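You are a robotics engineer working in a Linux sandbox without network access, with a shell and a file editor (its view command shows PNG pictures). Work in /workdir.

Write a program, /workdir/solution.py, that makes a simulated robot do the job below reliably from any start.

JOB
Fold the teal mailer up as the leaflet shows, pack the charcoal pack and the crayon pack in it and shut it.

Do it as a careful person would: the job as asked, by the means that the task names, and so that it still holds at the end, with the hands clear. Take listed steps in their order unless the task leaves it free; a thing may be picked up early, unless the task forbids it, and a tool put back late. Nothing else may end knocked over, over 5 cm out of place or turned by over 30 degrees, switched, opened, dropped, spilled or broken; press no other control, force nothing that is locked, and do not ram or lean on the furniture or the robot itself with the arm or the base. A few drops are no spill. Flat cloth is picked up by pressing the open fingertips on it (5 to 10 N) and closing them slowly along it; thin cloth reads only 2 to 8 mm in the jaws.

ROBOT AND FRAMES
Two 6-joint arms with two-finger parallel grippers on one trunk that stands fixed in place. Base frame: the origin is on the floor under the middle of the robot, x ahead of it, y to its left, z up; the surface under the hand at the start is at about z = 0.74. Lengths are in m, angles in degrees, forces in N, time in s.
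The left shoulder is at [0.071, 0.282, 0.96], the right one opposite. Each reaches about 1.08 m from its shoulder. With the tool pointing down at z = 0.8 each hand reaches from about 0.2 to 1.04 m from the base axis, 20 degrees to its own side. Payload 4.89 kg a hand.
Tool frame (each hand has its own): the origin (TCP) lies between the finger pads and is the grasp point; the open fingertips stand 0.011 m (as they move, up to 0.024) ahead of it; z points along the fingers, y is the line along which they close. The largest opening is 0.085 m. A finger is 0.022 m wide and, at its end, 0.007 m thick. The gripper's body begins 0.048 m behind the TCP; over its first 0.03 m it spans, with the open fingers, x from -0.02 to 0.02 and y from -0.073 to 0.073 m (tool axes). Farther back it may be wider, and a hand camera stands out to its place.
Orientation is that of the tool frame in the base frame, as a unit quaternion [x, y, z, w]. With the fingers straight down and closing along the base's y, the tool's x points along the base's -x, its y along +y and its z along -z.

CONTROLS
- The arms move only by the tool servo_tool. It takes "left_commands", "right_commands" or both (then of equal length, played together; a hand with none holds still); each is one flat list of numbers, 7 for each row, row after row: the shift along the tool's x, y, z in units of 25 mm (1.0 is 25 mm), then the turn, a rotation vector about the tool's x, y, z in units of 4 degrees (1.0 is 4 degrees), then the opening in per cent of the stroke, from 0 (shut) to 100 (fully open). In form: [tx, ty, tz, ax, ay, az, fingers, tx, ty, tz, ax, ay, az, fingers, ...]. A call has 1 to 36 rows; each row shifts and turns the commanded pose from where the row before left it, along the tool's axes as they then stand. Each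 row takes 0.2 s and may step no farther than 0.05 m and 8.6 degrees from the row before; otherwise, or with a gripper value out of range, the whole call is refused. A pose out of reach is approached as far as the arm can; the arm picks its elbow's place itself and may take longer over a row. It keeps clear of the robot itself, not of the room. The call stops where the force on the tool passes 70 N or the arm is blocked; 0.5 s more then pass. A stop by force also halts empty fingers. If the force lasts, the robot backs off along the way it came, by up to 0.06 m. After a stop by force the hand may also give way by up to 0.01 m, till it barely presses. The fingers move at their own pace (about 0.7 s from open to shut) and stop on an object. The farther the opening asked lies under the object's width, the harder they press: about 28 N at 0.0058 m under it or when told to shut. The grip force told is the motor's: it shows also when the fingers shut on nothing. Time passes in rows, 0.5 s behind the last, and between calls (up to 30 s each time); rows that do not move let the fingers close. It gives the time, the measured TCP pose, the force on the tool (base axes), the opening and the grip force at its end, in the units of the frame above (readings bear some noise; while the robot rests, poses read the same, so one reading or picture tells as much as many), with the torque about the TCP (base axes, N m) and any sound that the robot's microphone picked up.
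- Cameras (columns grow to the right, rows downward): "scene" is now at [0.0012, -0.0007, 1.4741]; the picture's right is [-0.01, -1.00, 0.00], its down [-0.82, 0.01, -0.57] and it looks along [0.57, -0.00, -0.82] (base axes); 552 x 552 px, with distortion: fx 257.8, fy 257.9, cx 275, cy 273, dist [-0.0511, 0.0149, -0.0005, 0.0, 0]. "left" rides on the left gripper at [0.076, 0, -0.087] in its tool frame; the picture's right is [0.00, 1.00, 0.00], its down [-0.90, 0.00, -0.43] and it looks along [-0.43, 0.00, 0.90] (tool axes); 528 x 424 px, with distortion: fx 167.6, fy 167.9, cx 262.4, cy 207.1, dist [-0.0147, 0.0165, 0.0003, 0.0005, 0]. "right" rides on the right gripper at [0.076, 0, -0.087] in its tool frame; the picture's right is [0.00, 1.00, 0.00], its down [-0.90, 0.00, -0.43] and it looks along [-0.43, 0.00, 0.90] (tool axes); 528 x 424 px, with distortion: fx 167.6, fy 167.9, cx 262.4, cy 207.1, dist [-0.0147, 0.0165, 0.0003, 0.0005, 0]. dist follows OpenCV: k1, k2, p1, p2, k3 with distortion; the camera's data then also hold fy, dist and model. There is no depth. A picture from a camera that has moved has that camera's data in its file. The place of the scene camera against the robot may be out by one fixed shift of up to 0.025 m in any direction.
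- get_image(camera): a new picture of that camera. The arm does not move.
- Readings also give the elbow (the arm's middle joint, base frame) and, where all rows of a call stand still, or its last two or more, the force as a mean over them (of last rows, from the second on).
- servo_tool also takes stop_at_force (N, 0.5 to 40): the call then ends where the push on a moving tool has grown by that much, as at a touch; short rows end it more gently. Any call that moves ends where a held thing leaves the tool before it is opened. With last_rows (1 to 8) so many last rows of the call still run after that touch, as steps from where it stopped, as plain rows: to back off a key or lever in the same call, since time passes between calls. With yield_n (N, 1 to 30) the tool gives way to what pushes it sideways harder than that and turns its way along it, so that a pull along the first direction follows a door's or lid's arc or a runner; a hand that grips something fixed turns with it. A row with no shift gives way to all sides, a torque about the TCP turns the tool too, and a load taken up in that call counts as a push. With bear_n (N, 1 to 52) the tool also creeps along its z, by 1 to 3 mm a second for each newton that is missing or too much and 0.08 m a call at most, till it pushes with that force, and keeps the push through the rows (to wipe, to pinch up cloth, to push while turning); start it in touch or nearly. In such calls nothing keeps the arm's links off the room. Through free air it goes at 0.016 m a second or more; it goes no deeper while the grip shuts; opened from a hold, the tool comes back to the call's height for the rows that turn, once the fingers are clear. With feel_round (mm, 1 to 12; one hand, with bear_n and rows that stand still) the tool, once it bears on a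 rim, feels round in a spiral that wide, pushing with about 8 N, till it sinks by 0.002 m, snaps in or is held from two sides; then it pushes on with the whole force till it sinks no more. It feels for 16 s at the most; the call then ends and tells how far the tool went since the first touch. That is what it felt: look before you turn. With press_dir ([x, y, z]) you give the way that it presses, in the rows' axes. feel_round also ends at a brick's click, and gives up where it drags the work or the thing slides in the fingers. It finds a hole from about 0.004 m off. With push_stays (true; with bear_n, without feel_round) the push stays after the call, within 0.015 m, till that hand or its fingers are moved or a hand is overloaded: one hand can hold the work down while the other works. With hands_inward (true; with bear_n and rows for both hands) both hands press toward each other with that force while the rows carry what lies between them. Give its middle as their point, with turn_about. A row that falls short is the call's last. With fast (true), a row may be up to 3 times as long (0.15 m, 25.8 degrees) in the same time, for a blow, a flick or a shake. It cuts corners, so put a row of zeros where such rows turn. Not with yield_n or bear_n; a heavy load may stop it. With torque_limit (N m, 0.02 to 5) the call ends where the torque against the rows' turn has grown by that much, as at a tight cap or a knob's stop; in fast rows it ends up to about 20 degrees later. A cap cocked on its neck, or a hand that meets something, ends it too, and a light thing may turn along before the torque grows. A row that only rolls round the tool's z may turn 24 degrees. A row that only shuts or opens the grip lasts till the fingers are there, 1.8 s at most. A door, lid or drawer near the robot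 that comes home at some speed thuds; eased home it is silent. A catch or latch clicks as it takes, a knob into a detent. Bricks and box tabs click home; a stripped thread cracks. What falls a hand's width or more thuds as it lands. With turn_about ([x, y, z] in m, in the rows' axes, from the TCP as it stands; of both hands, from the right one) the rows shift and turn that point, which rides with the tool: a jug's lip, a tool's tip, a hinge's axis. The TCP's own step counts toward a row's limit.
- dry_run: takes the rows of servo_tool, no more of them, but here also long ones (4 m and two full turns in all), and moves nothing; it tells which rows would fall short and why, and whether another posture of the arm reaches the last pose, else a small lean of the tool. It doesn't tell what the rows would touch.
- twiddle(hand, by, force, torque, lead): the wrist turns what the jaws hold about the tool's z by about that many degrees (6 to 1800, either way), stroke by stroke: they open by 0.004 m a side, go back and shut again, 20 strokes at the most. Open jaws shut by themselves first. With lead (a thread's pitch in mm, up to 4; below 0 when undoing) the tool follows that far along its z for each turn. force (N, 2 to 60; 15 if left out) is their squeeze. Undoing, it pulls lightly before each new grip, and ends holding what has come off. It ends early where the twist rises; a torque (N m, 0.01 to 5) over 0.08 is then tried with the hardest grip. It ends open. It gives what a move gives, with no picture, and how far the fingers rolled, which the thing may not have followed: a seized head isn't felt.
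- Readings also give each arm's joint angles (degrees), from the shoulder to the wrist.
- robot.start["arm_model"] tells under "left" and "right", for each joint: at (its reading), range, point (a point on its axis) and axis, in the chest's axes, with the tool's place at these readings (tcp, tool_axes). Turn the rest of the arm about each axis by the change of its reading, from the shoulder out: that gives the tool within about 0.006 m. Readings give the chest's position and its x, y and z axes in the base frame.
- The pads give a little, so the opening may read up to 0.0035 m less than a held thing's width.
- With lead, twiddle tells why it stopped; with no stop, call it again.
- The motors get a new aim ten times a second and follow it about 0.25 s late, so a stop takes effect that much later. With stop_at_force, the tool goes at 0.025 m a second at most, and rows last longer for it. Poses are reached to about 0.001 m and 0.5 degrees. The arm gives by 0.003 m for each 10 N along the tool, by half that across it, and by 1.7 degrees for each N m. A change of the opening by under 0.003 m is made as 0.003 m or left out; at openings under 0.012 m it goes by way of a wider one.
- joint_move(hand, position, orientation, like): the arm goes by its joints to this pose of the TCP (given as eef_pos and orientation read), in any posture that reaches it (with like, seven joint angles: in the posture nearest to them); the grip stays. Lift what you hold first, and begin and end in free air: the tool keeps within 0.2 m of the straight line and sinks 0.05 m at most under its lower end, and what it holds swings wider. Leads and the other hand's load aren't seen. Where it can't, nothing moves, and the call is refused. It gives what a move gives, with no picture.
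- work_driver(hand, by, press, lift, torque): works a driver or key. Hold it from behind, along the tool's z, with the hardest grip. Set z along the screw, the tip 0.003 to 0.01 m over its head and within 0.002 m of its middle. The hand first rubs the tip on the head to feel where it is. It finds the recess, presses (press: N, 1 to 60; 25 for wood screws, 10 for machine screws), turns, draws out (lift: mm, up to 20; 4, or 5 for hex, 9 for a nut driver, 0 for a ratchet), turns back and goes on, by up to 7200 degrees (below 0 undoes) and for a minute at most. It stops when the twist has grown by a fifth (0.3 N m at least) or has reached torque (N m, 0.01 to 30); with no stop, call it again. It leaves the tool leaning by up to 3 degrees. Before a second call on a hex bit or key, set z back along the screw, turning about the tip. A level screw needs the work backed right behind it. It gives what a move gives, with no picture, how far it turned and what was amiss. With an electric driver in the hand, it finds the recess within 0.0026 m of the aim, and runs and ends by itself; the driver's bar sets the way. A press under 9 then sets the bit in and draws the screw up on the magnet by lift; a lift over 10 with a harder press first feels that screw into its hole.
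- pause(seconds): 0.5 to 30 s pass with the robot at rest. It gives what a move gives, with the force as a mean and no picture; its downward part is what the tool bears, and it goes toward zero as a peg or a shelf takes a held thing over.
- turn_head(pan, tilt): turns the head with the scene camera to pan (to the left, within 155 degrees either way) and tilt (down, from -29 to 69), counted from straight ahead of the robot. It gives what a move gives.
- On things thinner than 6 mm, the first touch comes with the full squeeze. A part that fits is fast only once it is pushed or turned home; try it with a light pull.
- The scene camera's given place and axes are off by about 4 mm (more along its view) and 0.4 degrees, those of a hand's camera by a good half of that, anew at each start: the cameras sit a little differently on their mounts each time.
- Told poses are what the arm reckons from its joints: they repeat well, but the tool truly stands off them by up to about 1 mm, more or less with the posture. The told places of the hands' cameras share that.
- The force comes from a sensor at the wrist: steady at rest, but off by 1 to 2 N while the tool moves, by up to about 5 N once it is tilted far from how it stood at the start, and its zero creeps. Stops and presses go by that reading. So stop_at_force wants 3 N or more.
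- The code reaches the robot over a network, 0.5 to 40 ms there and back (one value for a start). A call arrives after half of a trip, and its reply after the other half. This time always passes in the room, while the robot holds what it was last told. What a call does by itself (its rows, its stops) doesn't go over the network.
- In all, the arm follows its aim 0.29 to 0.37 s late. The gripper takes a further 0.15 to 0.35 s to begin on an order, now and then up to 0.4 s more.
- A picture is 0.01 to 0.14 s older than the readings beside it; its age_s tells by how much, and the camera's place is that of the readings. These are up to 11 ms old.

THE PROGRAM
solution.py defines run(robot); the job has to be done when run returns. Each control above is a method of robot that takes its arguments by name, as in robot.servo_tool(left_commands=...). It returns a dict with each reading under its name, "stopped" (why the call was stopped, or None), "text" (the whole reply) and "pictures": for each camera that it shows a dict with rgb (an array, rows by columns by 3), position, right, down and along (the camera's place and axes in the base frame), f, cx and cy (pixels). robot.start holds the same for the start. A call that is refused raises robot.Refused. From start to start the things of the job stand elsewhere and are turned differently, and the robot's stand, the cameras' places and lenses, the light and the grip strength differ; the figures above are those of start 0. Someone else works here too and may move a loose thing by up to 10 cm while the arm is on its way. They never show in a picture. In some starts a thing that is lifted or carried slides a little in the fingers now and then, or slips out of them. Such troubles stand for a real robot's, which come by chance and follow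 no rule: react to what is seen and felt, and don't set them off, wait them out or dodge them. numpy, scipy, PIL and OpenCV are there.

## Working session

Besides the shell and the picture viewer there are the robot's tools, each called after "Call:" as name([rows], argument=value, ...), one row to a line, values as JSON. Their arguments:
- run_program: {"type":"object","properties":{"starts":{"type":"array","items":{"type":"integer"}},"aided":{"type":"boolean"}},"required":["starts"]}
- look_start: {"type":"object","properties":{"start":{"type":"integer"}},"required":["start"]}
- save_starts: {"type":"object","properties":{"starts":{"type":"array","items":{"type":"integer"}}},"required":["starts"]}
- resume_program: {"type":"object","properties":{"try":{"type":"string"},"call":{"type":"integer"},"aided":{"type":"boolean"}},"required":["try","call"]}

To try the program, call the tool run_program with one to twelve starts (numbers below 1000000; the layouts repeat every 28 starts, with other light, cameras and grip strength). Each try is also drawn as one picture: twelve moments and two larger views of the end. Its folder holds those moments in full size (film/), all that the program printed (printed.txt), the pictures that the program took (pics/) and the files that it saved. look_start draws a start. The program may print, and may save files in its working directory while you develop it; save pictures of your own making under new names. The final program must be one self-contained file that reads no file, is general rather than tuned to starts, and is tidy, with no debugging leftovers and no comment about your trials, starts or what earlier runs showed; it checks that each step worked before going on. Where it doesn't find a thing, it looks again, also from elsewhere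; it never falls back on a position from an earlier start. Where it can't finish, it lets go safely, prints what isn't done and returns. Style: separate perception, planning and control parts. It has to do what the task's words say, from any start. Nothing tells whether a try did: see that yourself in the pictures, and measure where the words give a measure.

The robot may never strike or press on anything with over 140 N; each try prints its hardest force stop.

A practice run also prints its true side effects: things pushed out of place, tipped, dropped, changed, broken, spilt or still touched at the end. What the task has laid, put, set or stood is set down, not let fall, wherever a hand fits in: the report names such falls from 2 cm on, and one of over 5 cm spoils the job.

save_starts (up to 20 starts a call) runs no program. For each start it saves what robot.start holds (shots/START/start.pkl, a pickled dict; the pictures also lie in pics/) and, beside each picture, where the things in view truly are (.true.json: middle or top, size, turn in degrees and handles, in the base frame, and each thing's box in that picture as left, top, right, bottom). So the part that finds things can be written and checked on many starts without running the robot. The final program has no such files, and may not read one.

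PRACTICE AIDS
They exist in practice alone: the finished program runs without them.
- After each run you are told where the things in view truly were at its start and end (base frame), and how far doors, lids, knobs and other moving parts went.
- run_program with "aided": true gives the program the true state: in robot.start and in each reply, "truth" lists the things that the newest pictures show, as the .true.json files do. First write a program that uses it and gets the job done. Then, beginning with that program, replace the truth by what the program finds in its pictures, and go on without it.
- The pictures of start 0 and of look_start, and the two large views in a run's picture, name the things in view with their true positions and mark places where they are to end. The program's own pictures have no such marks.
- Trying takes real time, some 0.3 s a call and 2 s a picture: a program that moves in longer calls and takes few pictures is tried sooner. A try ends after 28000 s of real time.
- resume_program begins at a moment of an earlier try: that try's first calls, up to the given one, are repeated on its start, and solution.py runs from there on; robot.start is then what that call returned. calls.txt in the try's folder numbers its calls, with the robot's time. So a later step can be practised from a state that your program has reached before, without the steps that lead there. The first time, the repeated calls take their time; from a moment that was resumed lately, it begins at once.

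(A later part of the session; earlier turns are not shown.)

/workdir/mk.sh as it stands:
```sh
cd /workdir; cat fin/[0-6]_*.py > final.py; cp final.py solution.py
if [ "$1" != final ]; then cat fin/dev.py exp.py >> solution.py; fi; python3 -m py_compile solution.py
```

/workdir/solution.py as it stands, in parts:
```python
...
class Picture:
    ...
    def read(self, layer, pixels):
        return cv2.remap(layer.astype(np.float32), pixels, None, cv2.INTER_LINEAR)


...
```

```bash
cd /workdir; sed -n 330,640p fin/4_planning.py
```

```text
    onto_wall = [lid_prop(frame, *at) for at in ((132, 150, 60), (132, 100, 35), (132, 56, 5), (136, 54, 5))]
    away = [lid_prop(frame, 128, 56, 5), lid_prop(frame, 128, 100, 35)] + props((125, 110, 95, 80, 72))
    beside_lid = place(frame, (230, 20, 240), slant('right', 0, 25, 50))
    return Plan(floor_hold=place(frame, (-30, 15, 5.5), stance(0, -15, -15)),
                rise=props((*sweep(max(10, start), 100, 10), *sweep(90, 45))),
                side_hold=place(frame, (-157, 0, 7), stance(0, -35)),
                fold=props(sweep(50, 130, 10)) + onto_wall,
                away=away + [away[-1].shifted(aside(frame, 'right', 130, 30))],
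                leave={'left': [gate(frame, 'left'), station(frame, 'left')],
                       'right': [beside_lid, station(frame, 'right')]})


def nudge_plan(mailer):
    """The back wall pushed a little past upright."""
    reach = way_behind_lid(mailer.frame, mailer.angles['back wall'] - 10)
    push = [lid_prop(mailer.frame, angle) for angle in (85, 95, 104)]
    return Plan(reach=reach, push=push + dwell(push[-1], 2) + push[::-1] + reach[-1:], leave=reach[::-1])


def front_wall_plan(mailer):
    """With the floor held down, the right hand comes up under the jutting front wall and pushes it past its fold."""
    frame, start = mailer.frame, mailer.angles['front wall']
    wall = Flap((70, -54, CARD / 2), (0, -1, 0), UP)

    def corner(y, z):
        return place(frame, (70, y, z), stance(0, 0, -24), on_tool=(-11, 0, 0))

    def ramp(angle, past):
        return corner(-54 - 63 * cosd(angle) + past * sind(24), 63 * sind(angle) - past * cosd(24))

    def push(angle, gap=0.0):
        rot = stance(0, 0, np.interp(angle, [80, 130], [-24, 0]))
        return wall.touch(frame, angle, np.interp(angle, [100, 135], [48, 53]), rot, gap=gap)

    hold = place(frame, (-40, 21, 6.5), stance(0, -20, -8))
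    beside = [place(frame, (120, -135, 110), stance()), corner(-130, 25)]
    under = [corner(-124, 0), corner(-113, -27)]
    fold = [ramp(0, 30), ramp(15, 25), ramp(30, 20), ramp(45, 15)] + [push(angle) for angle in sweep(62, 139)]
    if start > 45:
        beside, under, fold = beside[:1], [push(start, 12)], [push(angle) for angle in sweep(start, 139)]
    return Plan(reach={'left': [gate(frame, 'left'), hold.shifted(60 * UP)], 'right': beside},
                hold=hold, under=under, fold=fold + dwell(fold[-1], 4),
                away=[push(angle) for angle in (120, 100, 80, 70)] + [push(70).shifted(60 * UP)],
                leave={hand: [gate(frame, hand), station(frame, hand)] for hand in HANDS})


# ---- holding the mailer by its front wall

def pinch_pose(frame, hand, height=30.0, out=0.0, opening=0.0, lean=5.0, roll=0.0):
    """The jaws astride the front wall. A roll lifts the mailer's far side, about the end of its near one."""
    s = SIDE[hand]
    tilt, pivot = turn('y', s * roll), vec(s * 235, 0, 0)
    point = pivot + tilt.apply(vec(s * 25, -54 - out, height) - pivot)
    return place(frame, point, tilt * stance(s * 90, s * lean), opening)


def pinch_plan(mailer, hand, goal, sides_up):
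    """The jaws come down astride the leaning front wall, set it upright as they shut, and take the mailer to a goal."""
    frame, lean, out = mailer.frame, 15 if sides_up else 5, 42 * cosd(mailer.angles['front wall'])

    def astride(height, part, opening):
        return pinch_pose(frame, hand, height, out * part, opening, lean)

    return Plan(reach=[gate(frame, hand, 20), astride(125, 1, 44).shifted(aside(frame, hand, 40)), astride(80, 1, 44)],
                astride=astride(30, 1, 44),
                shut=[astride(30, 0.6, 20), astride(30, 0.2, 8)] + dwell(astride(30, 0, 0), 1),
                shift=[pinch_pose(at, hand, height, lean=lean) for at, height in ((frame, 34), (goal, 34), (goal, 30))])


def unpinch(frame, pose, springs_back):
    """The jaws opened, with room for a front wall that springs back, and lifted off it."""
    pose = pose.shifted(frame.rot.apply([0, -4 if springs_back else 0, 0])).opened(36)
    return dwell(pose, 1) + [pose.shifted(frame.rot.apply([0, -4, 80]))]


# ---- the ears and the wings

def flap_plan(frame, hand, touch, start, limit, entry):
    """The way to a flap's outer face, the push far past its fold (card springs back), and the way out."""
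    ready = touch(start, 8)
    away = [touch(angle) for angle in sweep(limit, 72, 25)]
    return Plan(reach=[gate(frame, hand), *entry, ready.shifted(aside(frame, hand, 45, 10))], ready=ready,
                fold=[touch(angle) for angle in sweep(start, limit)] + dwell(touch(limit), 3.6),
                away=away + [away[-1].shifted(aside(frame, hand, 48, 20))])


def side_slant(hand, angle, lean=50):
    return slant(hand, np.interp(angle, [-30, 30, 125, 155], [10, 2, -20, -35]), lean)


def back_ear_plan(mailer, hand):
    frame, s, lean = mailer.frame, SIDE[hand], mailer.angles['back wall']
    wall = Flap((s * 100, 54, CARD / 2), (0, 1, 0), UP)
    ear = Flap(wall.point(lean, 15), (s, 0, 0), wall.normal(lean))

    def touch(angle, gap=0.0):
        return ear.touch(frame, angle, 35, side_slant(hand, angle, np.interp(angle, [110, 155], [50, 42])), gap=gap)

    entry = [place(frame, (s * 200, 40, 110), slant(hand, 0, 30, 45))]
    return flap_plan(frame, hand, touch, mailer.angles[f'{hand} back ear'] - 15, 152, entry)


def front_ear_plan(mailer, hand):
    frame, s = mailer.frame, SIDE[hand]
    ear = Flap((s * 100, -54, 25), (s, 0, 0), (0, 1, 0))

    def touch(angle, gap=0.0):
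        return ear.touch(frame, angle, np.interp(angle, [60, 120], [28, 34]), stance(0, s * 25), gap=gap)

    return flap_plan(frame, hand, touch, mailer.angles[f'{hand} front ear'] - 15, 152, [])


def wing_plan(mailer, hand):
    frame, s = mailer.frame, SIDE[hand]
    lid_lean = 50 * sind(mailer.angles['lid']) - 113 * cosd(mailer.angles['back wall'])

    def touch(angle, gap=0.0):
        give = np.interp(angle, [0, 15, 120, 150], [-lid_lean, -9, 5, 8])
        wing = Flap((s * 92, 55.5 + give, 115), (s, 0, 0), (0, -1, 0))
        return wing.touch(frame, angle, 42, side_slant(hand, angle), gap=gap)

    entry = [place(frame, (s * 200, 20, 125), slant(hand, 0, 35, 40))]
    return flap_plan(frame, hand, touch, mailer.angles[f'{hand} wing'] - 10, 160, entry)


# ---- the double side walls

def side_touch(frame, hand, outer, inner, gap=0.0):
    """A finger on the inner wall's outer face, with the outer wall and the inner one pointing at these angles."""
    s = SIDE[hand]
    side = Flap((s * 103.3, np.interp(inner, [90, 100], [-10, 0]), CARD / 2), (s, 0, 0), UP)
    wall = Flap(side.point(outer, 63) + side.point((outer + inner) / 2, 6.7) - side.crease, (s, 0, 0), UP)
    radius = np.interp(inner, [90, 100, 190, 205, 230], [46, 52, 44, 48, 60])
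    lean = np.interp(inner, [30, 100, 170], [45, 15, 0])
    opening = np.interp(inner, [115, 150, 170, 190, 205, 218, 230], [0, 45, 65, 70, 63, 61, 53])
    return wall.touch(frame, inner, radius, stance(0, s * lean), opening, s, gap)


def side_hook(frame, hand, outer, gap=0.0, opening=85.0):
    """One finger on the outer wall, the other above an inner wall that is curled already."""
    s = SIDE[hand]
    return Flap((s * 103.3, 0, CARD / 2), (s, 0, 0), UP).touch(frame, outer, 48, stance(0, s * 30), opening, -s, gap)


def under_side_plan(frame, hand):
    """The holding hand tips the mailer, so that the other one's fingers get under its flat side, and sets it back."""
    holder = OTHER[hand]
    under = place(frame, (SIDE[hand] * 216, -10, 8), stance(0, SIDE[hand] * 45))
    beside = [under.shifted(aside(frame, hand, 50, 60)), under.shifted(aside(frame, hand, 45, 5))]
    return Plan(tip={holder: [pinch_pose(frame, holder, 31), pinch_pose(frame, holder, 32, roll=5.5)], hand: beside},
                slip_under=under,
                level={holder: pinch_pose(frame, holder), hand: side_touch(frame, hand, 12, 12)},
                give_up={holder: pinch_pose(frame, holder), hand: beside[::-1]})


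def roll_plan(frame, hand, outer, inner):
    """From these angles on, the outer wall is pushed up and the inner one rolled over into the mailer.

    The fingers go low before they close, or they would drag the inner wall's tabs into the floor. An inner wall
    that is bent already gets past the ears only while the outer one is held quite upright."""
    def straddle(inside, outside, height):
        return place(frame, (SIDE[hand] * (inside + outside) / 2, 0, height), stance(), outside - inside)

    bend, rising = inner - outer, (*sweep(outer, 90), 90)
    if bend > 50:
        ready, rise = side_hook(frame, hand, outer, 16), [side_hook(frame, hand, angle) for angle in rising]
        roll = dwell(side_hook(frame, hand, 90, -4, 50), 0.6)
    else:
        ready = side_touch(frame, hand, outer, inner, 12)
        rise = [side_touch(frame, hand, angle, angle + bend) for angle in rising]
        roll = [side_touch(frame, hand, 90, angle) for angle in sweep(100 + bend, 190 if bend else 230, 16)]
    if bend:
        roll += dwell(straddle(64, 103, 58), 0.6) + [straddle(66, 103, 40)]
    roll += [straddle(*at) for at in ((64, 108, 12), (76, 106, 12), (84, 105, 13), (92, 105, 14), (92, 105, 14))]
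    return Plan(reach=[gate(frame, hand), ready.shifted(aside(frame, hand, 25, 70)), ready],
                rise=rise, roll=[pose for pose in roll for _ in range(2)])


def lock_plan(frame, hand):
    """The jaws squeeze the double wall, which brings the tabs over their slots, and the palm presses on its top."""
    def clamp(height, opening, x=100, y=24):
        return place(frame, (SIDE[hand] * x, y, height), stance(0, 0, -38), opening)

    return Plan(reach=[gate(frame, hand, 40), clamp(95, 50, 90, -10)], wide=clamp(24, 50, 90), astride=clamp(24, 16),
                squeeze=dwell(clamp(24, 0), 1.2) + [clamp(17, 0)],
                release=dwell(clamp(15, 18), 1) + [clamp(22, 18)],
                away=dwell(clamp(20, 30), 0.6) + [clamp(95, 30, y=-10)])


# ---- the tuck and the lid

def tuck_plan(mailer, hand):
    """The jaws take the tuck by its faces, bend the lid back out of the packs' way, and fold the tuck forward."""
    frame, s = mailer.frame, SIDE[hand]
    rest = mailer.angles['lid'] + mailer.angles['back wall'] - 90, mailer.angles['tuck']

    def grip(lid, tuck, opening=0.0, radius=20.0):
        lean = lid + tuck
        y, z = 55 - 104.6 * sind(lid) - radius * sind(lean), 64.5 + 104.6 * cosd(lid) + radius * cosd(lean)
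        return place(frame, (s * 32, y, z), stance(s * 90, 0, -lean), opening)

    back = [grip(angle, max(-angle, rest[1])) for angle in sweep(rest[0], -68)]
    return Plan(reach=[place(frame, (s * 170, 30, 250), stance(s * 45), 50), grip(*rest, 50, 75)],
                astride=grip(*rest, 50),
                shut=[grip(*rest, 20), grip(*rest, 8)] + dwell(grip(*rest), 1),
                fold=back + [grip(-68, angle) for angle in sweep(83, 132)] + dwell(grip(-68, 132), 3.6),
                away=[grip(-50, 108), grip(-35, 80)] + dwell(grip(-35, 80, 30), 0.8) + [grip(-35, 80, 30, 85)],
                leave=place(frame, (s * 170, 30, 240), stance(s * 45), 30))


def lid_grip(frame, hand, lid, tuck=None, behind=30.0, lean=0.0, opening=85.0, gap=0.0):
    """One finger on the lid, behind its front corner; the other on the tuck if its angle is given, else in the air."""
    corner = vec(54 - 104.6 * sind(lid), 64.5 + 104.6 * cosd(lid))
    rear = corner + behind * vec(sind(lid), -cosd(lid)) + CARD / 2 * vec(cosd(lid), sind(lid))
    if tuck is None:
        if lid + lean < 0:
            rear[0] = corner[0] + 2 + gap
        front = rear - opening * vec(cosd(lean), -sind(lean))
    else:
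        down = lid + tuck
        front = corner + 30 * vec(-sind(down), cosd(down)) + CARD / 2 * vec(cosd(down), sind(down))
        opening, lean = np.linalg.norm(rear - front), np.degrees(np.arctan2(front[1] - rear[1], rear[0] - front[0]))
    s = SIDE[hand]
    return place(frame, (-s * 30, *(rear + front) / 2), stance(s * 90, s * 5, lean), opening)


def lid_plan(mailer, hand):
    """With a side wall held down, the jaws straddle the lid's corner, curl the tuck in as they swing, press it home."""
    frame, rest, s = mailer.frame, mailer.angles['lid'], SIDE[hand]

    def grip(*args, **options):
        return lid_grip(frame, hand, *args, **options)

    hold = place(frame, (-s * 109, -15, 68), stance(-s * 90, -s * 20))
    astride = grip(rest, behind=12, gap=10)
    above = astride.shifted((TABLE_TOP + 235 - astride.tip[2]) * UP)
    swing = [grip(angle, behind=14) for angle in sweep(rest, max(rest, 0))]
    if rest < 15:
        swing.append(grip(15, behind=18, lean=10))
    swing += [grip(28, behind=20, lean=30)] + dwell(grip(28, behind=22, lean=30, opening=50), 1.4)
    for lid, tuck in ((35, 75), (42, 95), (48, 114)):
        swing += dwell(grip(lid, tuck), 1.2)
    loosen = dwell(grip(68, lean=-20, opening=55), 0.6) + dwell(grip(68, lean=-10, opening=70), 0.8)
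    press = {angle: grip(angle, behind=22, lean=-10, opening=70) for angle in (78, 86, 90, 93, 96)}
    return Plan(to_hold=[gate(frame, OTHER[hand]), hold.shifted(35 * UP)], hold=hold,
                reach=[above.shifted(aside(frame, hand, 170)), above], astride=astride,
                swing=swing + [grip(lid, 113) for lid in (55, 62, 68)],
                home=[*loosen, *press.values(), *dwell(press[96], 3)], shut_height=press[90].tip[2])


# ---- the packs

def pack_grip(frame, height, opening):
    """The jaws across a pack, with the hand's camera on the robot's side of it."""
    return place(Frame(frame.origin, wrap(frame.yaw, 180)), (0, 0, height), stance(-90), opening)


def squeeze(name):
    """The opening that is asked for to hold a pack."""
    return PACKS[name][1] - 7


def pick_plan(name, frame):
    def grip(*args):
        return pack_grip(frame, *args)

    return Plan(hover=[grip(220, 85), grip(110, 85)], near=[grip(70, 80), grip(30, 76)], astride=grip(GRIP_HEIGHT, 76),
                shut=[grip(GRIP_HEIGHT, PACKS[name][1] + 6)] + dwell(grip(GRIP_HEIGHT, squeeze(name)), 1),
                lift=grip(22, squeeze(name)))


def set_down_plan(name, frame):
    """The pack goes low over the table to a place, and is let go of there."""
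    def grip(*args):
        return pack_grip(frame, *args)

    return Plan(carry=grip(22, squeeze(name)), lower=grip(GRIP_HEIGHT + 1, squeeze(name)),
                release=dwell(grip(GRIP_HEIGHT + 1, 76), 1) + [grip(110, 76)], leave=grip(200, 40))


def stack_height(name):
    """How high a pack's underside lies in the mailer, with the packs that go in before it under it."""
    names = list(PACKS)
    return CARD + sum(PACKS[other][2] for other in names[:names.index(name)])


def packing_plan(frame, hand, name, pack):
    """From where a pack lay: low over the table to the mailer's side, up and in under the wings, and down into it."""
    def grip(x, y, height, opening=squeeze(name)):
        return place(frame, (SIDE[hand] * x, y, height), stance(SIDE[hand] * 90), opening)

    x, y, _ = frame.into(pack.origin)
    low, loose = max(stack_height(name) + GRIP_HEIGHT + 1.5, DEEPEST), PACKS[name][1] + 4
    return Plan(carry=[pack_grip(pack, 30, squeeze(name)), grip(max(abs(x), 240), y, 30), grip(240, -50, 30),
                       grip(215, -50, 97)],
                enter=[grip(20, -50, 97), grip(0, -10, 92), grip(0, 0, 86)],
                lower=grip(0, 0, low + 6), settle=grip(0, 0, low),
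                release=dwell(grip(0, 0, low, loose), 1) + [grip(0, 0, low + 12, loose)],
                narrow=dwell(grip(0, 0, low + 18, 20), 0.8), away=[grip(0, 0, 85, 20), grip(0, -50, 130, 20)])


def way_back(path, pose):
    """The path backward, from its waypoint that is nearest to the pose."""
    return path[np.argmin([np.linalg.norm(other.tip - pose.tip) for other in path])::-1]
```

```bash
cd /workdir; bash mk.sh final; awk 'length>120' solution.py | wc -l; python3 -m pyflakes solution.py 2>&1 | head; python3 - <<'E'
import ast,re
src=open('/workdir/solution.py').read(); t=ast.parse(src)
names=[n.name for n in ast.walk(t) if isinstance(n,(ast.FunctionDef,ast.ClassDef))]+[x.id for n in t.body if isinstance(n,ast.Assign) for tt in n.targets for x in ast.walk(tt) if isinstance(x,ast.Name)]
print('unused:',[n for n in names if len(re.findall(r'\b'+n+r'\b',src))<2])
print('truth' in src,'open(' in src, len(src.splitlines()))
E
md5sum solution.py; cp solution.py backup_073.py; cp -r fin fin_073
```

```text
0
python3.13: No module named pyflakes
unused: []
False False 1756
42abdb6e5609fd94f48fbc950720c347  solution.py
```

Call:
run_program(starts=[1020,1021,1022,1023,1024,1025,1026,1027,1028,1029,1030,1031])

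```text
start 1020: the program ran to its end; ended at 574 s after 259 calls; force stops 0; side effects: none; picture: runs/073_start1020/film.png
truly, at the start (base frame, m): teal mailer middle [0.52, 0.043, 0.741], turned -119.0 degrees; charcoal pack middle [0.532, 0.382, 0.748], turned 74.0 degrees; teal mailer inside top [0.524, 0.041, 0.743], turned -119.0 degrees; crayon pack middle [0.482, -0.386, 0.748], turned 139.0 degrees; teal mailer left inner wall middle [0.618, 0.222, 0.741], turned to 0.0 degrees (shut 90.0, open 0.0); teal mailer left wall top middle [0.602, 0.192, 0.741], turned to 0.0 degrees (shut 90.0, open 0.0); teal mailer right lid wing middle [0.614, -0.14, 0.741], turned to 0.0 degrees (shut 90.0, open 0.0); teal mailer left back ear middle [0.653, 0.111, 0.741], turned to 0.0 degrees (shut 90.0, open 0.0); teal mailer left outer wall middle [0.585, 0.161, 0.741], turned to -0.0 degrees (shut 90.0, open 0.0); teal mailer tuck flap middle [0.739, -0.077, 0.741], turned to -0.0 degrees (shut 90.0, open 0.0); teal mailer left lid wing middle [0.724, 0.062, 0.741], turned to 0.0 degrees (shut 90.0, open 0.0); teal mailer left front ear middle [0.506, 0.192, 0.741], turned to -0.0 degrees (shut 90.0, open 0.0); teal mailer lid middle [0.669, -0.039, 0.741], turned to -0.0 degrees (shut 90.0, open 0.0); teal mailer right back ear middle [0.534, -0.106, 0.741], turned to 0.0 degrees (shut 90.0, open 0.0); leaflet middle [0.969, -0.041, 0.873], turned -86.0 degrees; teal mailer back wall middle [0.595, 0.002, 0.741], turned to -0.0 degrees (shut 90.0, open 0.0)
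truly, at the end (base frame, m): teal mailer middle [0.547, -0.006, 0.741], turned -93.0 degrees; charcoal pack middle [0.547, -0.006, 0.751], turned -93.0 degrees; teal mailer inside top [0.551, -0.006, 0.743], turned -93.0 degrees; teal mailer left wall top middle [0.552, 0.094, 0.804], turned to 93.2 degrees (shut 90.0, open 0.0); teal mailer right wall top middle [0.542, -0.106, 0.804], turned to 92.2 degrees (shut 90.0, open 0.0); teal mailer left outer wall middle [0.553, 0.098, 0.773], turned to 89.6 degrees (shut 90.0, open 0.0); teal mailer left lid wing middle [0.553, 0.085, 0.78], turned to 92.7 degrees (shut 90.0, open 0.0); teal mailer right back ear middle [0.571, -0.107, 0.771], turned to 89.5 degrees (shut 90.0, open 0.0); teal mailer left inner wall middle [0.552, 0.09, 0.773], turned to 86.1 degrees (shut 90.0, open 0.0); teal mailer right outer wall middle [0.541, -0.109, 0.773], turned to 89.6 degrees (shut 90.0, open 0.0); teal mailer right lid wing middle [0.543, -0.097, 0.78], turned to 92.8 degrees (shut 90.0, open 0.0); teal mailer right inner wall middle [0.542, -0.102, 0.773], turned to 87.2 degrees (shut 90.0, open 0.0); teal mailer right front ear middle [0.511, -0.104, 0.772], turned to 89.5 degrees (shut 90.0, open 0.0); teal mailer lid middle [0.547, -0.006, 0.803], turned to 90.7 degrees (shut 90.0, open 0.0); teal mailer back wall middle [0.6, -0.009, 0.773], turned to 91.1 degrees (shut 90.0, open 0.0); teal mailer tuck flap middle [0.496, -0.003, 0.773], turned to 89.0 degrees (shut 90.0, open 0.0)
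truly, parts that move: teal mailer left inner wall turns from 90 (shut) to 0 (open) degrees: 0 at the start, 0 to 110.2 on the way, 86.1 at the end; teal mailer left wall top turns from 90 (shut) to 0 (open) degrees: 0 at the start, 0 to 98.7 on the way, 93.2 at the end; teal mailer right lid wing turns from 90 (shut) to 0 (open) degrees: 0 at the start, 0 to 160.7 on the way, 92.8 at the end; teal mailer left back ear turns from 90 (shut) to 0 (open) degrees: 0 at the start, -36.5 to 145.5 on the way, 89.5 at the end; teal mailer left outer wall turns from 90 (shut) to 0 (open) degrees: -0 at the start, -0.2 to 90.4 on the way, 89.6 at the end; teal mailer tuck flap turns from 90 (shut) to 0 (open) degrees: -0 at the start, -0 to 131.1 on the way, 89 at the end; teal mailer left lid wing turns from 90 (shut) to 0 (open) degrees: 0 at the start, 0 to 160.7 on the way, 92.7 at the end; teal mailer left front ear turns from 90 (shut) to 0 (open) degrees: -0 at the start, -5.9 to 150.1 on the way, 89.5 at the end
The mailer is folded, packed and shut.

start 1021: the program ran to its end; ended at 607 s after 275 calls; force stops 0; side effects: none; picture: runs/073_start1021/film.png
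truly, at the start (base frame, m): teal mailer middle [0.633, 0.057, 0.741], turned -69.0 degrees; charcoal pack middle [0.717, 0.381, 0.748], turned -179.0 degrees; teal mailer inside top [0.637, 0.059, 0.743], turned -69.0 degrees; crayon pack middle [0.709, -0.225, 0.748], turned 26.0 degrees; teal mailer left inner wall middle [0.559, 0.248, 0.741], turned to 0.0 degrees (shut 90.0, open 0.0); teal mailer left wall top middle [0.572, 0.216, 0.741], turned to 0.0 degrees (shut 90.0, open 0.0); teal mailer left outer wall middle [0.584, 0.183, 0.741], turned to -0.0 degrees (shut 90.0, open 0.0); teal mailer right front ear middle [0.6, -0.088, 0.741], turned to -0.0 degrees (shut 90.0, open 0.0); teal mailer left back ear middle [0.667, 0.203, 0.741], turned to 0.0 degrees (shut 90.0, open 0.0); teal mailer left front ear middle [0.51, 0.142, 0.741], turned to -0.0 degrees (shut 90.0, open 0.0); teal mailer right outer wall middle [0.682, -0.069, 0.741], turned to -0.0 degrees (shut 90.0, open 0.0); teal mailer right wall top middle [0.695, -0.101, 0.741], turned to 0.0 degrees (shut 90.0, open 0.0); teal mailer right inner wall middle [0.707, -0.133, 0.741], turned to 0.0 degrees (shut 90.0, open 0.0); teal mailer front wall middle [0.554, 0.027, 0.741], turned to 0.0 degrees (shut 90.0, open 0.0); teal mailer left lid wing middle [0.75, 0.226, 0.741], turned to 0.0 degrees (shut 90.0, open 0.0); teal mailer back wall middle [0.713, 0.088, 0.741], turned to -0.0 degrees (shut 90.0, open 0.0)
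truly, at the end (base frame, m): teal mailer middle [0.559, -0.001, 0.741], turned -91.0 degrees; charcoal pack middle [0.559, -0.002, 0.751], turned 89.0 degrees; teal mailer inside top [0.563, -0.001, 0.743], turned -91.0 degrees; crayon pack middle [0.557, -0.001, 0.768], turned 89.0 degrees; teal mailer left wall top middle [0.56, 0.099, 0.804], turned to 92.9 degrees (shut 90.0, open 0.0); teal mailer right wall top middle [0.558, -0.101, 0.804], turned to 92.7 degrees (shut 90.0, open 0.0); teal mailer left outer wall middle [0.56, 0.103, 0.773], turned to 89.6 degrees (shut 90.0, open 0.0); teal mailer right back ear middle [0.587, -0.101, 0.771], turned to 89.5 degrees (shut 90.0, open 0.0); teal mailer right outer wall middle [0.558, -0.104, 0.773], turned to 89.6 degrees (shut 90.0, open 0.0); teal mailer left lid wing middle [0.561, 0.09, 0.779], turned to 92.6 degrees (shut 90.0, open 0.0); teal mailer left inner wall middle [0.56, 0.096, 0.773], turned to 86.4 degrees (shut 90.0, open 0.0); teal mailer right lid wing middle [0.559, -0.091, 0.779], turned to 93.6 degrees (shut 90.0, open 0.0); teal mailer right inner wall middle [0.558, -0.097, 0.773], turned to 86.7 degrees (shut 90.0, open 0.0); teal mailer right front ear middle [0.527, -0.101, 0.772], turned to 89.5 degrees (shut 90.0, open 0.0); teal mailer lid middle [0.559, -0.001, 0.802], turned to 91.3 degrees (shut 90.0, open 0.0); teal mailer back wall middle [0.612, -0.001, 0.773], turned to 91.2 degrees (shut 90.0, open 0.0)
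truly, parts that move: teal mailer left inner wall turns from 90 (shut) to 0 (open) degrees: 0 at the start, 0 to 109.9 on the way, 86.4 at the end; teal mailer left wall top turns from 90 (shut) to 0 (open) degrees: 0 at the start, 0 to 98.8 on the way, 92.9 at the end; teal mailer left outer wall turns from 90 (shut) to 0 (open) degrees: -0 at the start, -0.2 to 90 on the way, 89.6 at the end; teal mailer right front ear turns from 90 (shut) to 0 (open) degrees: -0 at the start, -5.5 to 151 on the way, 89.5 at the end; teal mailer left back ear turns from 90 (shut) to 0 (open) degrees: 0 at the start, -38.5 to 145.2 on the way, 89.5 at the end; teal mailer left front ear turns from 90 (shut) to 0 (open) degrees: -0 at the start, -5.5 to 147.4 on the way, 89.5 at the end; teal mailer right outer wall turns from 90 (shut) to 0 (open) degrees: -0 at the start, -0 to 90 on the way, 89.6 at the end; teal mailer right wall top turns from 90 (shut) to 0 (open) degrees: 0 at the start, 0 to 93.3 on the way, 92.7 at the end
The mailer is folded, packed and shut.

start 1022: the program ran to its end; ended at 649 s after 296 calls; force stops 0; side effects: none; picture: runs/073_start1022/film.png
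truly, at the start (base frame, m): teal mailer middle [0.605, -0.009, 0.741], turned -115.0 degrees; charcoal pack middle [0.634, 0.343, 0.748], turned -69.0 degrees; teal mailer inside top [0.609, -0.01, 0.743], turned -115.0 degrees; crayon pack middle [0.575, -0.4, 0.748], turned 12.0 degrees; teal mailer right lid wing middle [0.711, -0.184, 0.741], turned to 0.0 degrees (shut 90.0, open 0.0); teal mailer right back ear middle [0.629, -0.156, 0.741], turned to 0.0 degrees (shut 90.0, open 0.0); teal mailer right inner wall middle [0.519, -0.194, 0.741], turned to 0.0 degrees (shut 90.0, open 0.0); teal mailer right wall top middle [0.534, -0.163, 0.741], turned to 0.0 degrees (shut 90.0, open 0.0); teal mailer left front ear middle [0.581, 0.139, 0.741], turned to -0.0 degrees (shut 90.0, open 0.0); teal mailer right outer wall middle [0.548, -0.131, 0.741], turned to -0.0 degrees (shut 90.0, open 0.0); teal mailer left inner wall middle [0.691, 0.177, 0.741], turned to 0.0 degrees (shut 90.0, open 0.0); teal mailer left wall top middle [0.677, 0.146, 0.741], turned to 0.0 degrees (shut 90.0, open 0.0); teal mailer left outer wall middle [0.662, 0.114, 0.741], turned to -0.0 degrees (shut 90.0, open 0.0); teal mailer lid middle [0.759, -0.08, 0.741], turned to -0.0 degrees (shut 90.0, open 0.0); teal mailer back wall middle [0.683, -0.045, 0.741], turned to -0.0 degrees (shut 90.0, open 0.0); teal mailer tuck flap middle [0.832, -0.114, 0.741], turned to -0.0 degrees (shut 90.0, open 0.0)
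truly, at the end (base frame, m): teal mailer middle [0.574, 0.002, 0.741], turned -90.0 degrees; charcoal pack middle [0.572, 0.005, 0.751], turned -90.0 degrees; teal mailer inside top [0.578, 0.002, 0.743], turned -90.0 degrees; teal mailer left wall top middle [0.573, 0.103, 0.804], turned to 92.8 degrees (shut 90.0, open 0.0); teal mailer right wall top middle [0.575, -0.098, 0.804], turned to 92.9 degrees (shut 90.0, open 0.0); teal mailer left outer wall middle [0.573, 0.106, 0.773], turned to 89.6 degrees (shut 90.0, open 0.0); teal mailer right back ear middle [0.604, -0.098, 0.771], turned to 89.5 degrees (shut 90.0, open 0.0); teal mailer right outer wall middle [0.575, -0.101, 0.773], turned to 89.6 degrees (shut 90.0, open 0.0); teal mailer left lid wing middle [0.574, 0.092, 0.779], turned to 95.0 degrees (shut 90.0, open 0.0); teal mailer left inner wall middle [0.573, 0.099, 0.773], turned to 86.5 degrees (shut 90.0, open 0.0); teal mailer right lid wing middle [0.576, -0.088, 0.779], turned to 93.9 degrees (shut 90.0, open 0.0); teal mailer right inner wall middle [0.574, -0.094, 0.773], turned to 86.5 degrees (shut 90.0, open 0.0); teal mailer right front ear middle [0.544, -0.098, 0.772], turned to 89.5 degrees (shut 90.0, open 0.0); teal mailer lid middle [0.574, 0.002, 0.802], turned to 91.3 degrees (shut 90.0, open 0.0); teal mailer back wall middle [0.627, 0.003, 0.773], turned to 91.2 degrees (shut 90.0, open 0.0); teal mailer tuck flap middle [0.522, 0.002, 0.772], turned to 88.3 degrees (shut 90.0, open 0.0)
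truly, parts that move: teal mailer right lid wing turns from 90 (shut) to 0 (open) degrees: 0 at the start, 0 to 162.4 on the way, 93.9 at the end; teal mailer right back ear turns from 90 (shut) to 0 (open) degrees: 0 at the start, -35 to 148.4 on the way, 89.5 at the end; teal mailer right inner wall turns from 90 (shut) to 0 (open) degrees: 0 at the start, -0.2 to 108.9 on the way, 86.5 at the end; teal mailer right wall top turns from 90 (shut) to 0 (open) degrees: 0 at the start, -0.2 to 94.5 on the way, 92.9 at the end; teal mailer left front ear turns from 90 (shut) to 0 (open) degrees: -0 at the start, -6.2 to 147.5 on the way, 89.5 at the end; teal mailer right outer wall turns from 90 (shut) to 0 (open) degrees: -0 at the start, -0 to 90 on the way, 89.6 at the end; teal mailer left inner wall turns from 90 (shut) to 0 (open) degrees: 0 at the start, 0 to 109.7 on the way, 86.5 at the end; teal mailer left wall top turns from 90 (shut) to 0 (open) degrees: 0 at the start, 0 to 98.6 on the way, 92.8 at the end
Backing off: the right side wall is not locked yet (stopped in row 10 (right hand): the force on the tool changed by as much as was asked; the commanded pose now lies on the row's line, as far along as the tool got).
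The mailer is folded, packed and shut.

start 1023: the program ran to its end; ended at 657 s after 290 calls; force stops 0; side effects: none; picture: runs/073_start1023/film.png
truly, at the start (base frame, m): teal mailer middle [0.716, 0.149, 0.741], turned 33.0 degrees; charcoal pack middle [0.735, 0.517, 0.748], turned 54.0 degrees; teal mailer inside top [0.714, 0.152, 0.743], turned 33.0 degrees; crayon pack middle [0.566, -0.14, 0.748], turned 112.0 degrees; teal mailer left front ear middle [0.659, 0.011, 0.741], turned to -0.0 degrees (shut 90.0, open 0.0); teal mailer left inner wall middle [0.546, 0.037, 0.741], turned to 0.0 degrees (shut 90.0, open 0.0); teal mailer left wall top middle [0.574, 0.056, 0.741], turned to 0.0 degrees (shut 90.0, open 0.0); teal mailer left outer wall middle [0.603, 0.075, 0.741], turned to -0.0 degrees (shut 90.0, open 0.0); teal mailer front wall middle [0.763, 0.077, 0.741], turned to 0.0 degrees (shut 90.0, open 0.0); teal mailer left back ear middle [0.567, 0.151, 0.741], turned to 0.0 degrees (shut 90.0, open 0.0)
truly, at the end (base frame, m): teal mailer middle [0.612, 0.0, 0.741], turned -89.0 degrees; charcoal pack middle [0.609, 0.0, 0.751], turned -89.0 degrees; teal mailer inside top [0.616, 0.0, 0.743], turned -89.0 degrees; teal mailer left wall top middle [0.611, 0.1, 0.804], turned to 93.9 degrees (shut 90.0, open 0.0); teal mailer right wall top middle [0.613, -0.101, 0.804], turned to 92.6 degrees (shut 90.0, open 0.0); teal mailer left outer wall middle [0.611, 0.103, 0.773], turned to 89.6 degrees (shut 90.0, open 0.0); teal mailer right back ear middle [0.643, -0.1, 0.771], turned to 89.5 degrees (shut 90.0, open 0.0); teal mailer right outer wall middle [0.613, -0.104, 0.773], turned to 89.6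 degrees (shut 90.0, open 0.0); teal mailer left lid wing middle [0.612, 0.09, 0.779], turned to 94.8 degrees (shut 90.0, open 0.0); teal mailer left inner wall middle [0.611, 0.096, 0.773], turned to 85.4 degrees (shut 90.0, open 0.0); teal mailer right lid wing middle [0.614, -0.09, 0.779], turned to 94.7 degrees (shut 90.0, open 0.0); teal mailer right inner wall middle [0.613, -0.097, 0.773], turned to 86.7 degrees (shut 90.0, open 0.0); teal mailer right front ear middle [0.583, -0.101, 0.772], turned to 89.5 degrees (shut 90.0, open 0.0); teal mailer lid middle [0.613, 0.0, 0.802], turned to 91.3 degrees (shut 90.0, open 0.0); teal mailer back wall middle [0.666, 0.0, 0.773], turned to 91.2 degrees (shut 90.0, open 0.0); teal mailer tuck flap middle [0.561, -0.001, 0.772], turned to 88.3 degrees (shut 90.0, open 0.0)
truly, parts that move: teal mailer left front ear turns from 90 (shut) to 0 (open) degrees: -0 at the start, -4.4 to 147.7 on the way, 89.5 at the end; teal mailer left inner wall turns from 90 (shut) to 0 (open) degrees: 0 at the start, 0 to 109.4 on the way, 85.4 at the end; teal mailer left wall top turns from 90 (shut) to 0 (open) degrees: 0 at the start, 0 to 99 on the way, 93.9 at the end; teal mailer left outer wall turns from 90 (shut) to 0 (open) degrees: -0 at the start, -0.2 to 90.3 on the way, 89.6 at the end; teal mailer front wall turns from 90 (shut) to 0 (open) degrees: 0 at the start, -3.2 to 136.9 on the way, 89.2 at the end; teal mailer left back ear turns from 90 (shut) to 0 (open) degrees: 0 at the start, -37 to 146.5 on the way, 89.5 at the end; teal mailer tuck flap turns from 90 (shut) to 0 (open) degrees: -0 at the start, -0 to 131.3 on the way, 88.3 at the end; teal mailer lid turns from 90 (shut) to 0 (open) degrees: -0 at the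 start, -65.4 to 91.4 on the way, 91.3 at the end
The mailer is folded, packed and shut.

start 1024: the program ran to its end; ended at 643 s after 305 calls; force stops 0; side effects: none; picture: runs/073_start1024/film.png
truly, at the start (base frame, m): teal mailer middle [0.718, -0.078, 0.741], turned -50.0 degrees; charcoal pack middle [0.831, 0.291, 0.748], turned -98.0 degrees; teal mailer inside top [0.721, -0.075, 0.743], turned -50.0 degrees; crayon pack middle [0.83, -0.394, 0.748], turned -130.0 degrees; teal mailer right front ear middle [0.734, -0.227, 0.741], turned to -0.0 degrees (shut 90.0, open 0.0); teal mailer right inner wall middle [0.85, -0.234, 0.741], turned to 0.0 degrees (shut 90.0, open 0.0); teal mailer right wall top middle [0.828, -0.207, 0.741], turned to 0.0 degrees (shut 90.0, open 0.0); teal mailer right outer wall middle [0.805, -0.181, 0.741], turned to -0.0 degrees (shut 90.0, open 0.0); teal mailer front wall middle [0.653, -0.133, 0.741], turned to 0.0 degrees (shut 90.0, open 0.0); teal mailer left inner wall middle [0.586, 0.078, 0.741], turned to 0.0 degrees (shut 90.0, open 0.0); teal mailer left wall top middle [0.608, 0.052, 0.741], turned to 0.0 degrees (shut 90.0, open 0.0); teal mailer left back ear middle [0.702, 0.071, 0.741], turned to 0.0 degrees (shut 90.0, open 0.0); teal mailer left outer wall middle [0.63, 0.025, 0.741], turned to -0.0 degrees (shut 90.0, open 0.0); teal mailer left lid wing middle [0.773, 0.12, 0.741], turned to 0.0 degrees (shut 90.0, open 0.0); teal mailer right back ear middle [0.862, -0.118, 0.741], turned to 0.0 degrees (shut 90.0, open 0.0); teal mailer left front ear middle [0.574, -0.038, 0.741], turned to -0.0 degrees (shut 90.0, open 0.0)
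truly, at the end (base frame, m): teal mailer middle [0.664, 0.0, 0.741], turned -89.0 degrees; charcoal pack middle [0.663, -0.001, 0.751], turned 92.0 degrees; teal mailer inside top [0.668, 0.0, 0.743], turned -89.0 degrees; crayon pack middle [0.664, -0.001, 0.768], turned -89.0 degrees; teal mailer left wall top middle [0.662, 0.1, 0.804], turned to 92.9 degrees (shut 90.0, open 0.0); teal mailer right wall top middle [0.667, -0.1, 0.805], turned to 88.3 degrees (shut 90.0, open 0.0); teal mailer left outer wall middle [0.662, 0.104, 0.773], turned to 89.6 degrees (shut 90.0, open 0.0); teal mailer right back ear middle [0.696, -0.099, 0.771], turned to 89.5 degrees (shut 90.0, open 0.0); teal mailer right outer wall middle [0.667, -0.104, 0.773], turned to 89.6 degrees (shut 90.0, open 0.0); teal mailer left lid wing middle [0.663, 0.09, 0.779], turned to 95.4 degrees (shut 90.0, open 0.0); teal mailer left inner wall middle [0.662, 0.096, 0.773], turned to 86.5 degrees (shut 90.0, open 0.0); teal mailer right lid wing middle [0.668, -0.09, 0.779], turned to 94.3 degrees (shut 90.0, open 0.0); teal mailer right inner wall middle [0.667, -0.096, 0.774], turned to 91.0 degrees (shut 90.0, open 0.0); teal mailer right front ear middle [0.636, -0.101, 0.772], turned to 89.5 degrees (shut 90.0, open 0.0); teal mailer lid middle [0.665, 0.0, 0.803], turned to 91.0 degrees (shut 90.0, open 0.0); teal mailer back wall middle [0.718, 0.001, 0.773], turned to 91.1 degrees (shut 90.0, open 0.0)
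truly, parts that move: teal mailer right front ear turns from 90 (shut) to 0 (open) degrees: -0 at the start, -6.4 to 149.9 on the way, 89.5 at the end; teal mailer right inner wall turns from 90 (shut) to 0 (open) degrees: 0 at the start, 0 to 110 on the way, 91 at the end; teal mailer right wall top turns from 90 (shut) to 0 (open) degrees: 0 at the start, 0 to 89.9 on the way, 88.3 at the end; teal mailer right outer wall turns from 90 (shut) to 0 (open) degrees: -0 at the start, -0 to 90.1 on the way, 89.6 at the end; teal mailer front wall turns from 90 (shut) to 0 (open) degrees: 0 at the start, -3.1 to 138 on the way, 89.2 at the end; teal mailer left inner wall turns from 90 (shut) to 0 (open) degrees: 0 at the start, 0 to 108.4 on the way, 86.5 at the end; teal mailer left wall top turns from 90 (shut) to 0 (open) degrees: 0 at the start, 0 to 99 on the way, 92.9 at the end; teal mailer left back ear turns from 90 (shut) to 0 (open) degrees: 0 at the start, -36.7 to 147.5 on the way, 89.5 at the end
Backing off: the charcoal pack is not in the mailer yet (it is not between the jaws).
The mailer is folded, packed and shut.

start 1025: the program ran to its end; ended at 643 s after 299 calls; force stops 0; side effects: none; picture: runs/073_start1025/film.png
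truly, at the start (base frame, m): teal mailer middle [0.533, 0.107, 0.741], turned -66.0 degrees; charcoal pack middle [0.512, 0.406, 0.748], turned -151.0 degrees; teal mailer inside top [0.536, 0.109, 0.743], turned -66.0 degrees; crayon pack middle [0.628, -0.239, 0.748], turned 77.0 degrees; teal mailer right inner wall middle [0.616, -0.079, 0.741], turned to 0.0 degrees (shut 90.0, open 0.0); teal mailer right front ear middle [0.507, -0.04, 0.741], turned to -0.0 degrees (shut 90.0, open 0.0); teal mailer right wall top middle [0.602, -0.048, 0.741], turned to 0.0 degrees (shut 90.0, open 0.0); teal mailer right outer wall middle [0.588, -0.016, 0.741], turned to -0.0 degrees (shut 90.0, open 0.0); teal mailer left inner wall middle [0.449, 0.294, 0.741], turned to 0.0 degrees (shut 90.0, open 0.0); teal mailer left wall top middle [0.463, 0.262, 0.741], turned to 0.0 degrees (shut 90.0, open 0.0); teal mailer left back ear middle [0.559, 0.255, 0.741], turned to 0.0 degrees (shut 90.0, open 0.0); teal mailer left outer wall middle [0.477, 0.231, 0.741], turned to -0.0 degrees (shut 90.0, open 0.0); teal mailer right back ear middle [0.66, 0.029, 0.741], turned to 0.0 degrees (shut 90.0, open 0.0); teal mailer left lid wing middle [0.64, 0.282, 0.741], turned to 0.0 degrees (shut 90.0, open 0.0); teal mailer front wall middle [0.455, 0.072, 0.741], turned to 0.0 degrees (shut 90.0, open 0.0); teal mailer left front ear middle [0.405, 0.186, 0.741], turned to -0.0 degrees (shut 90.0, open 0.0)
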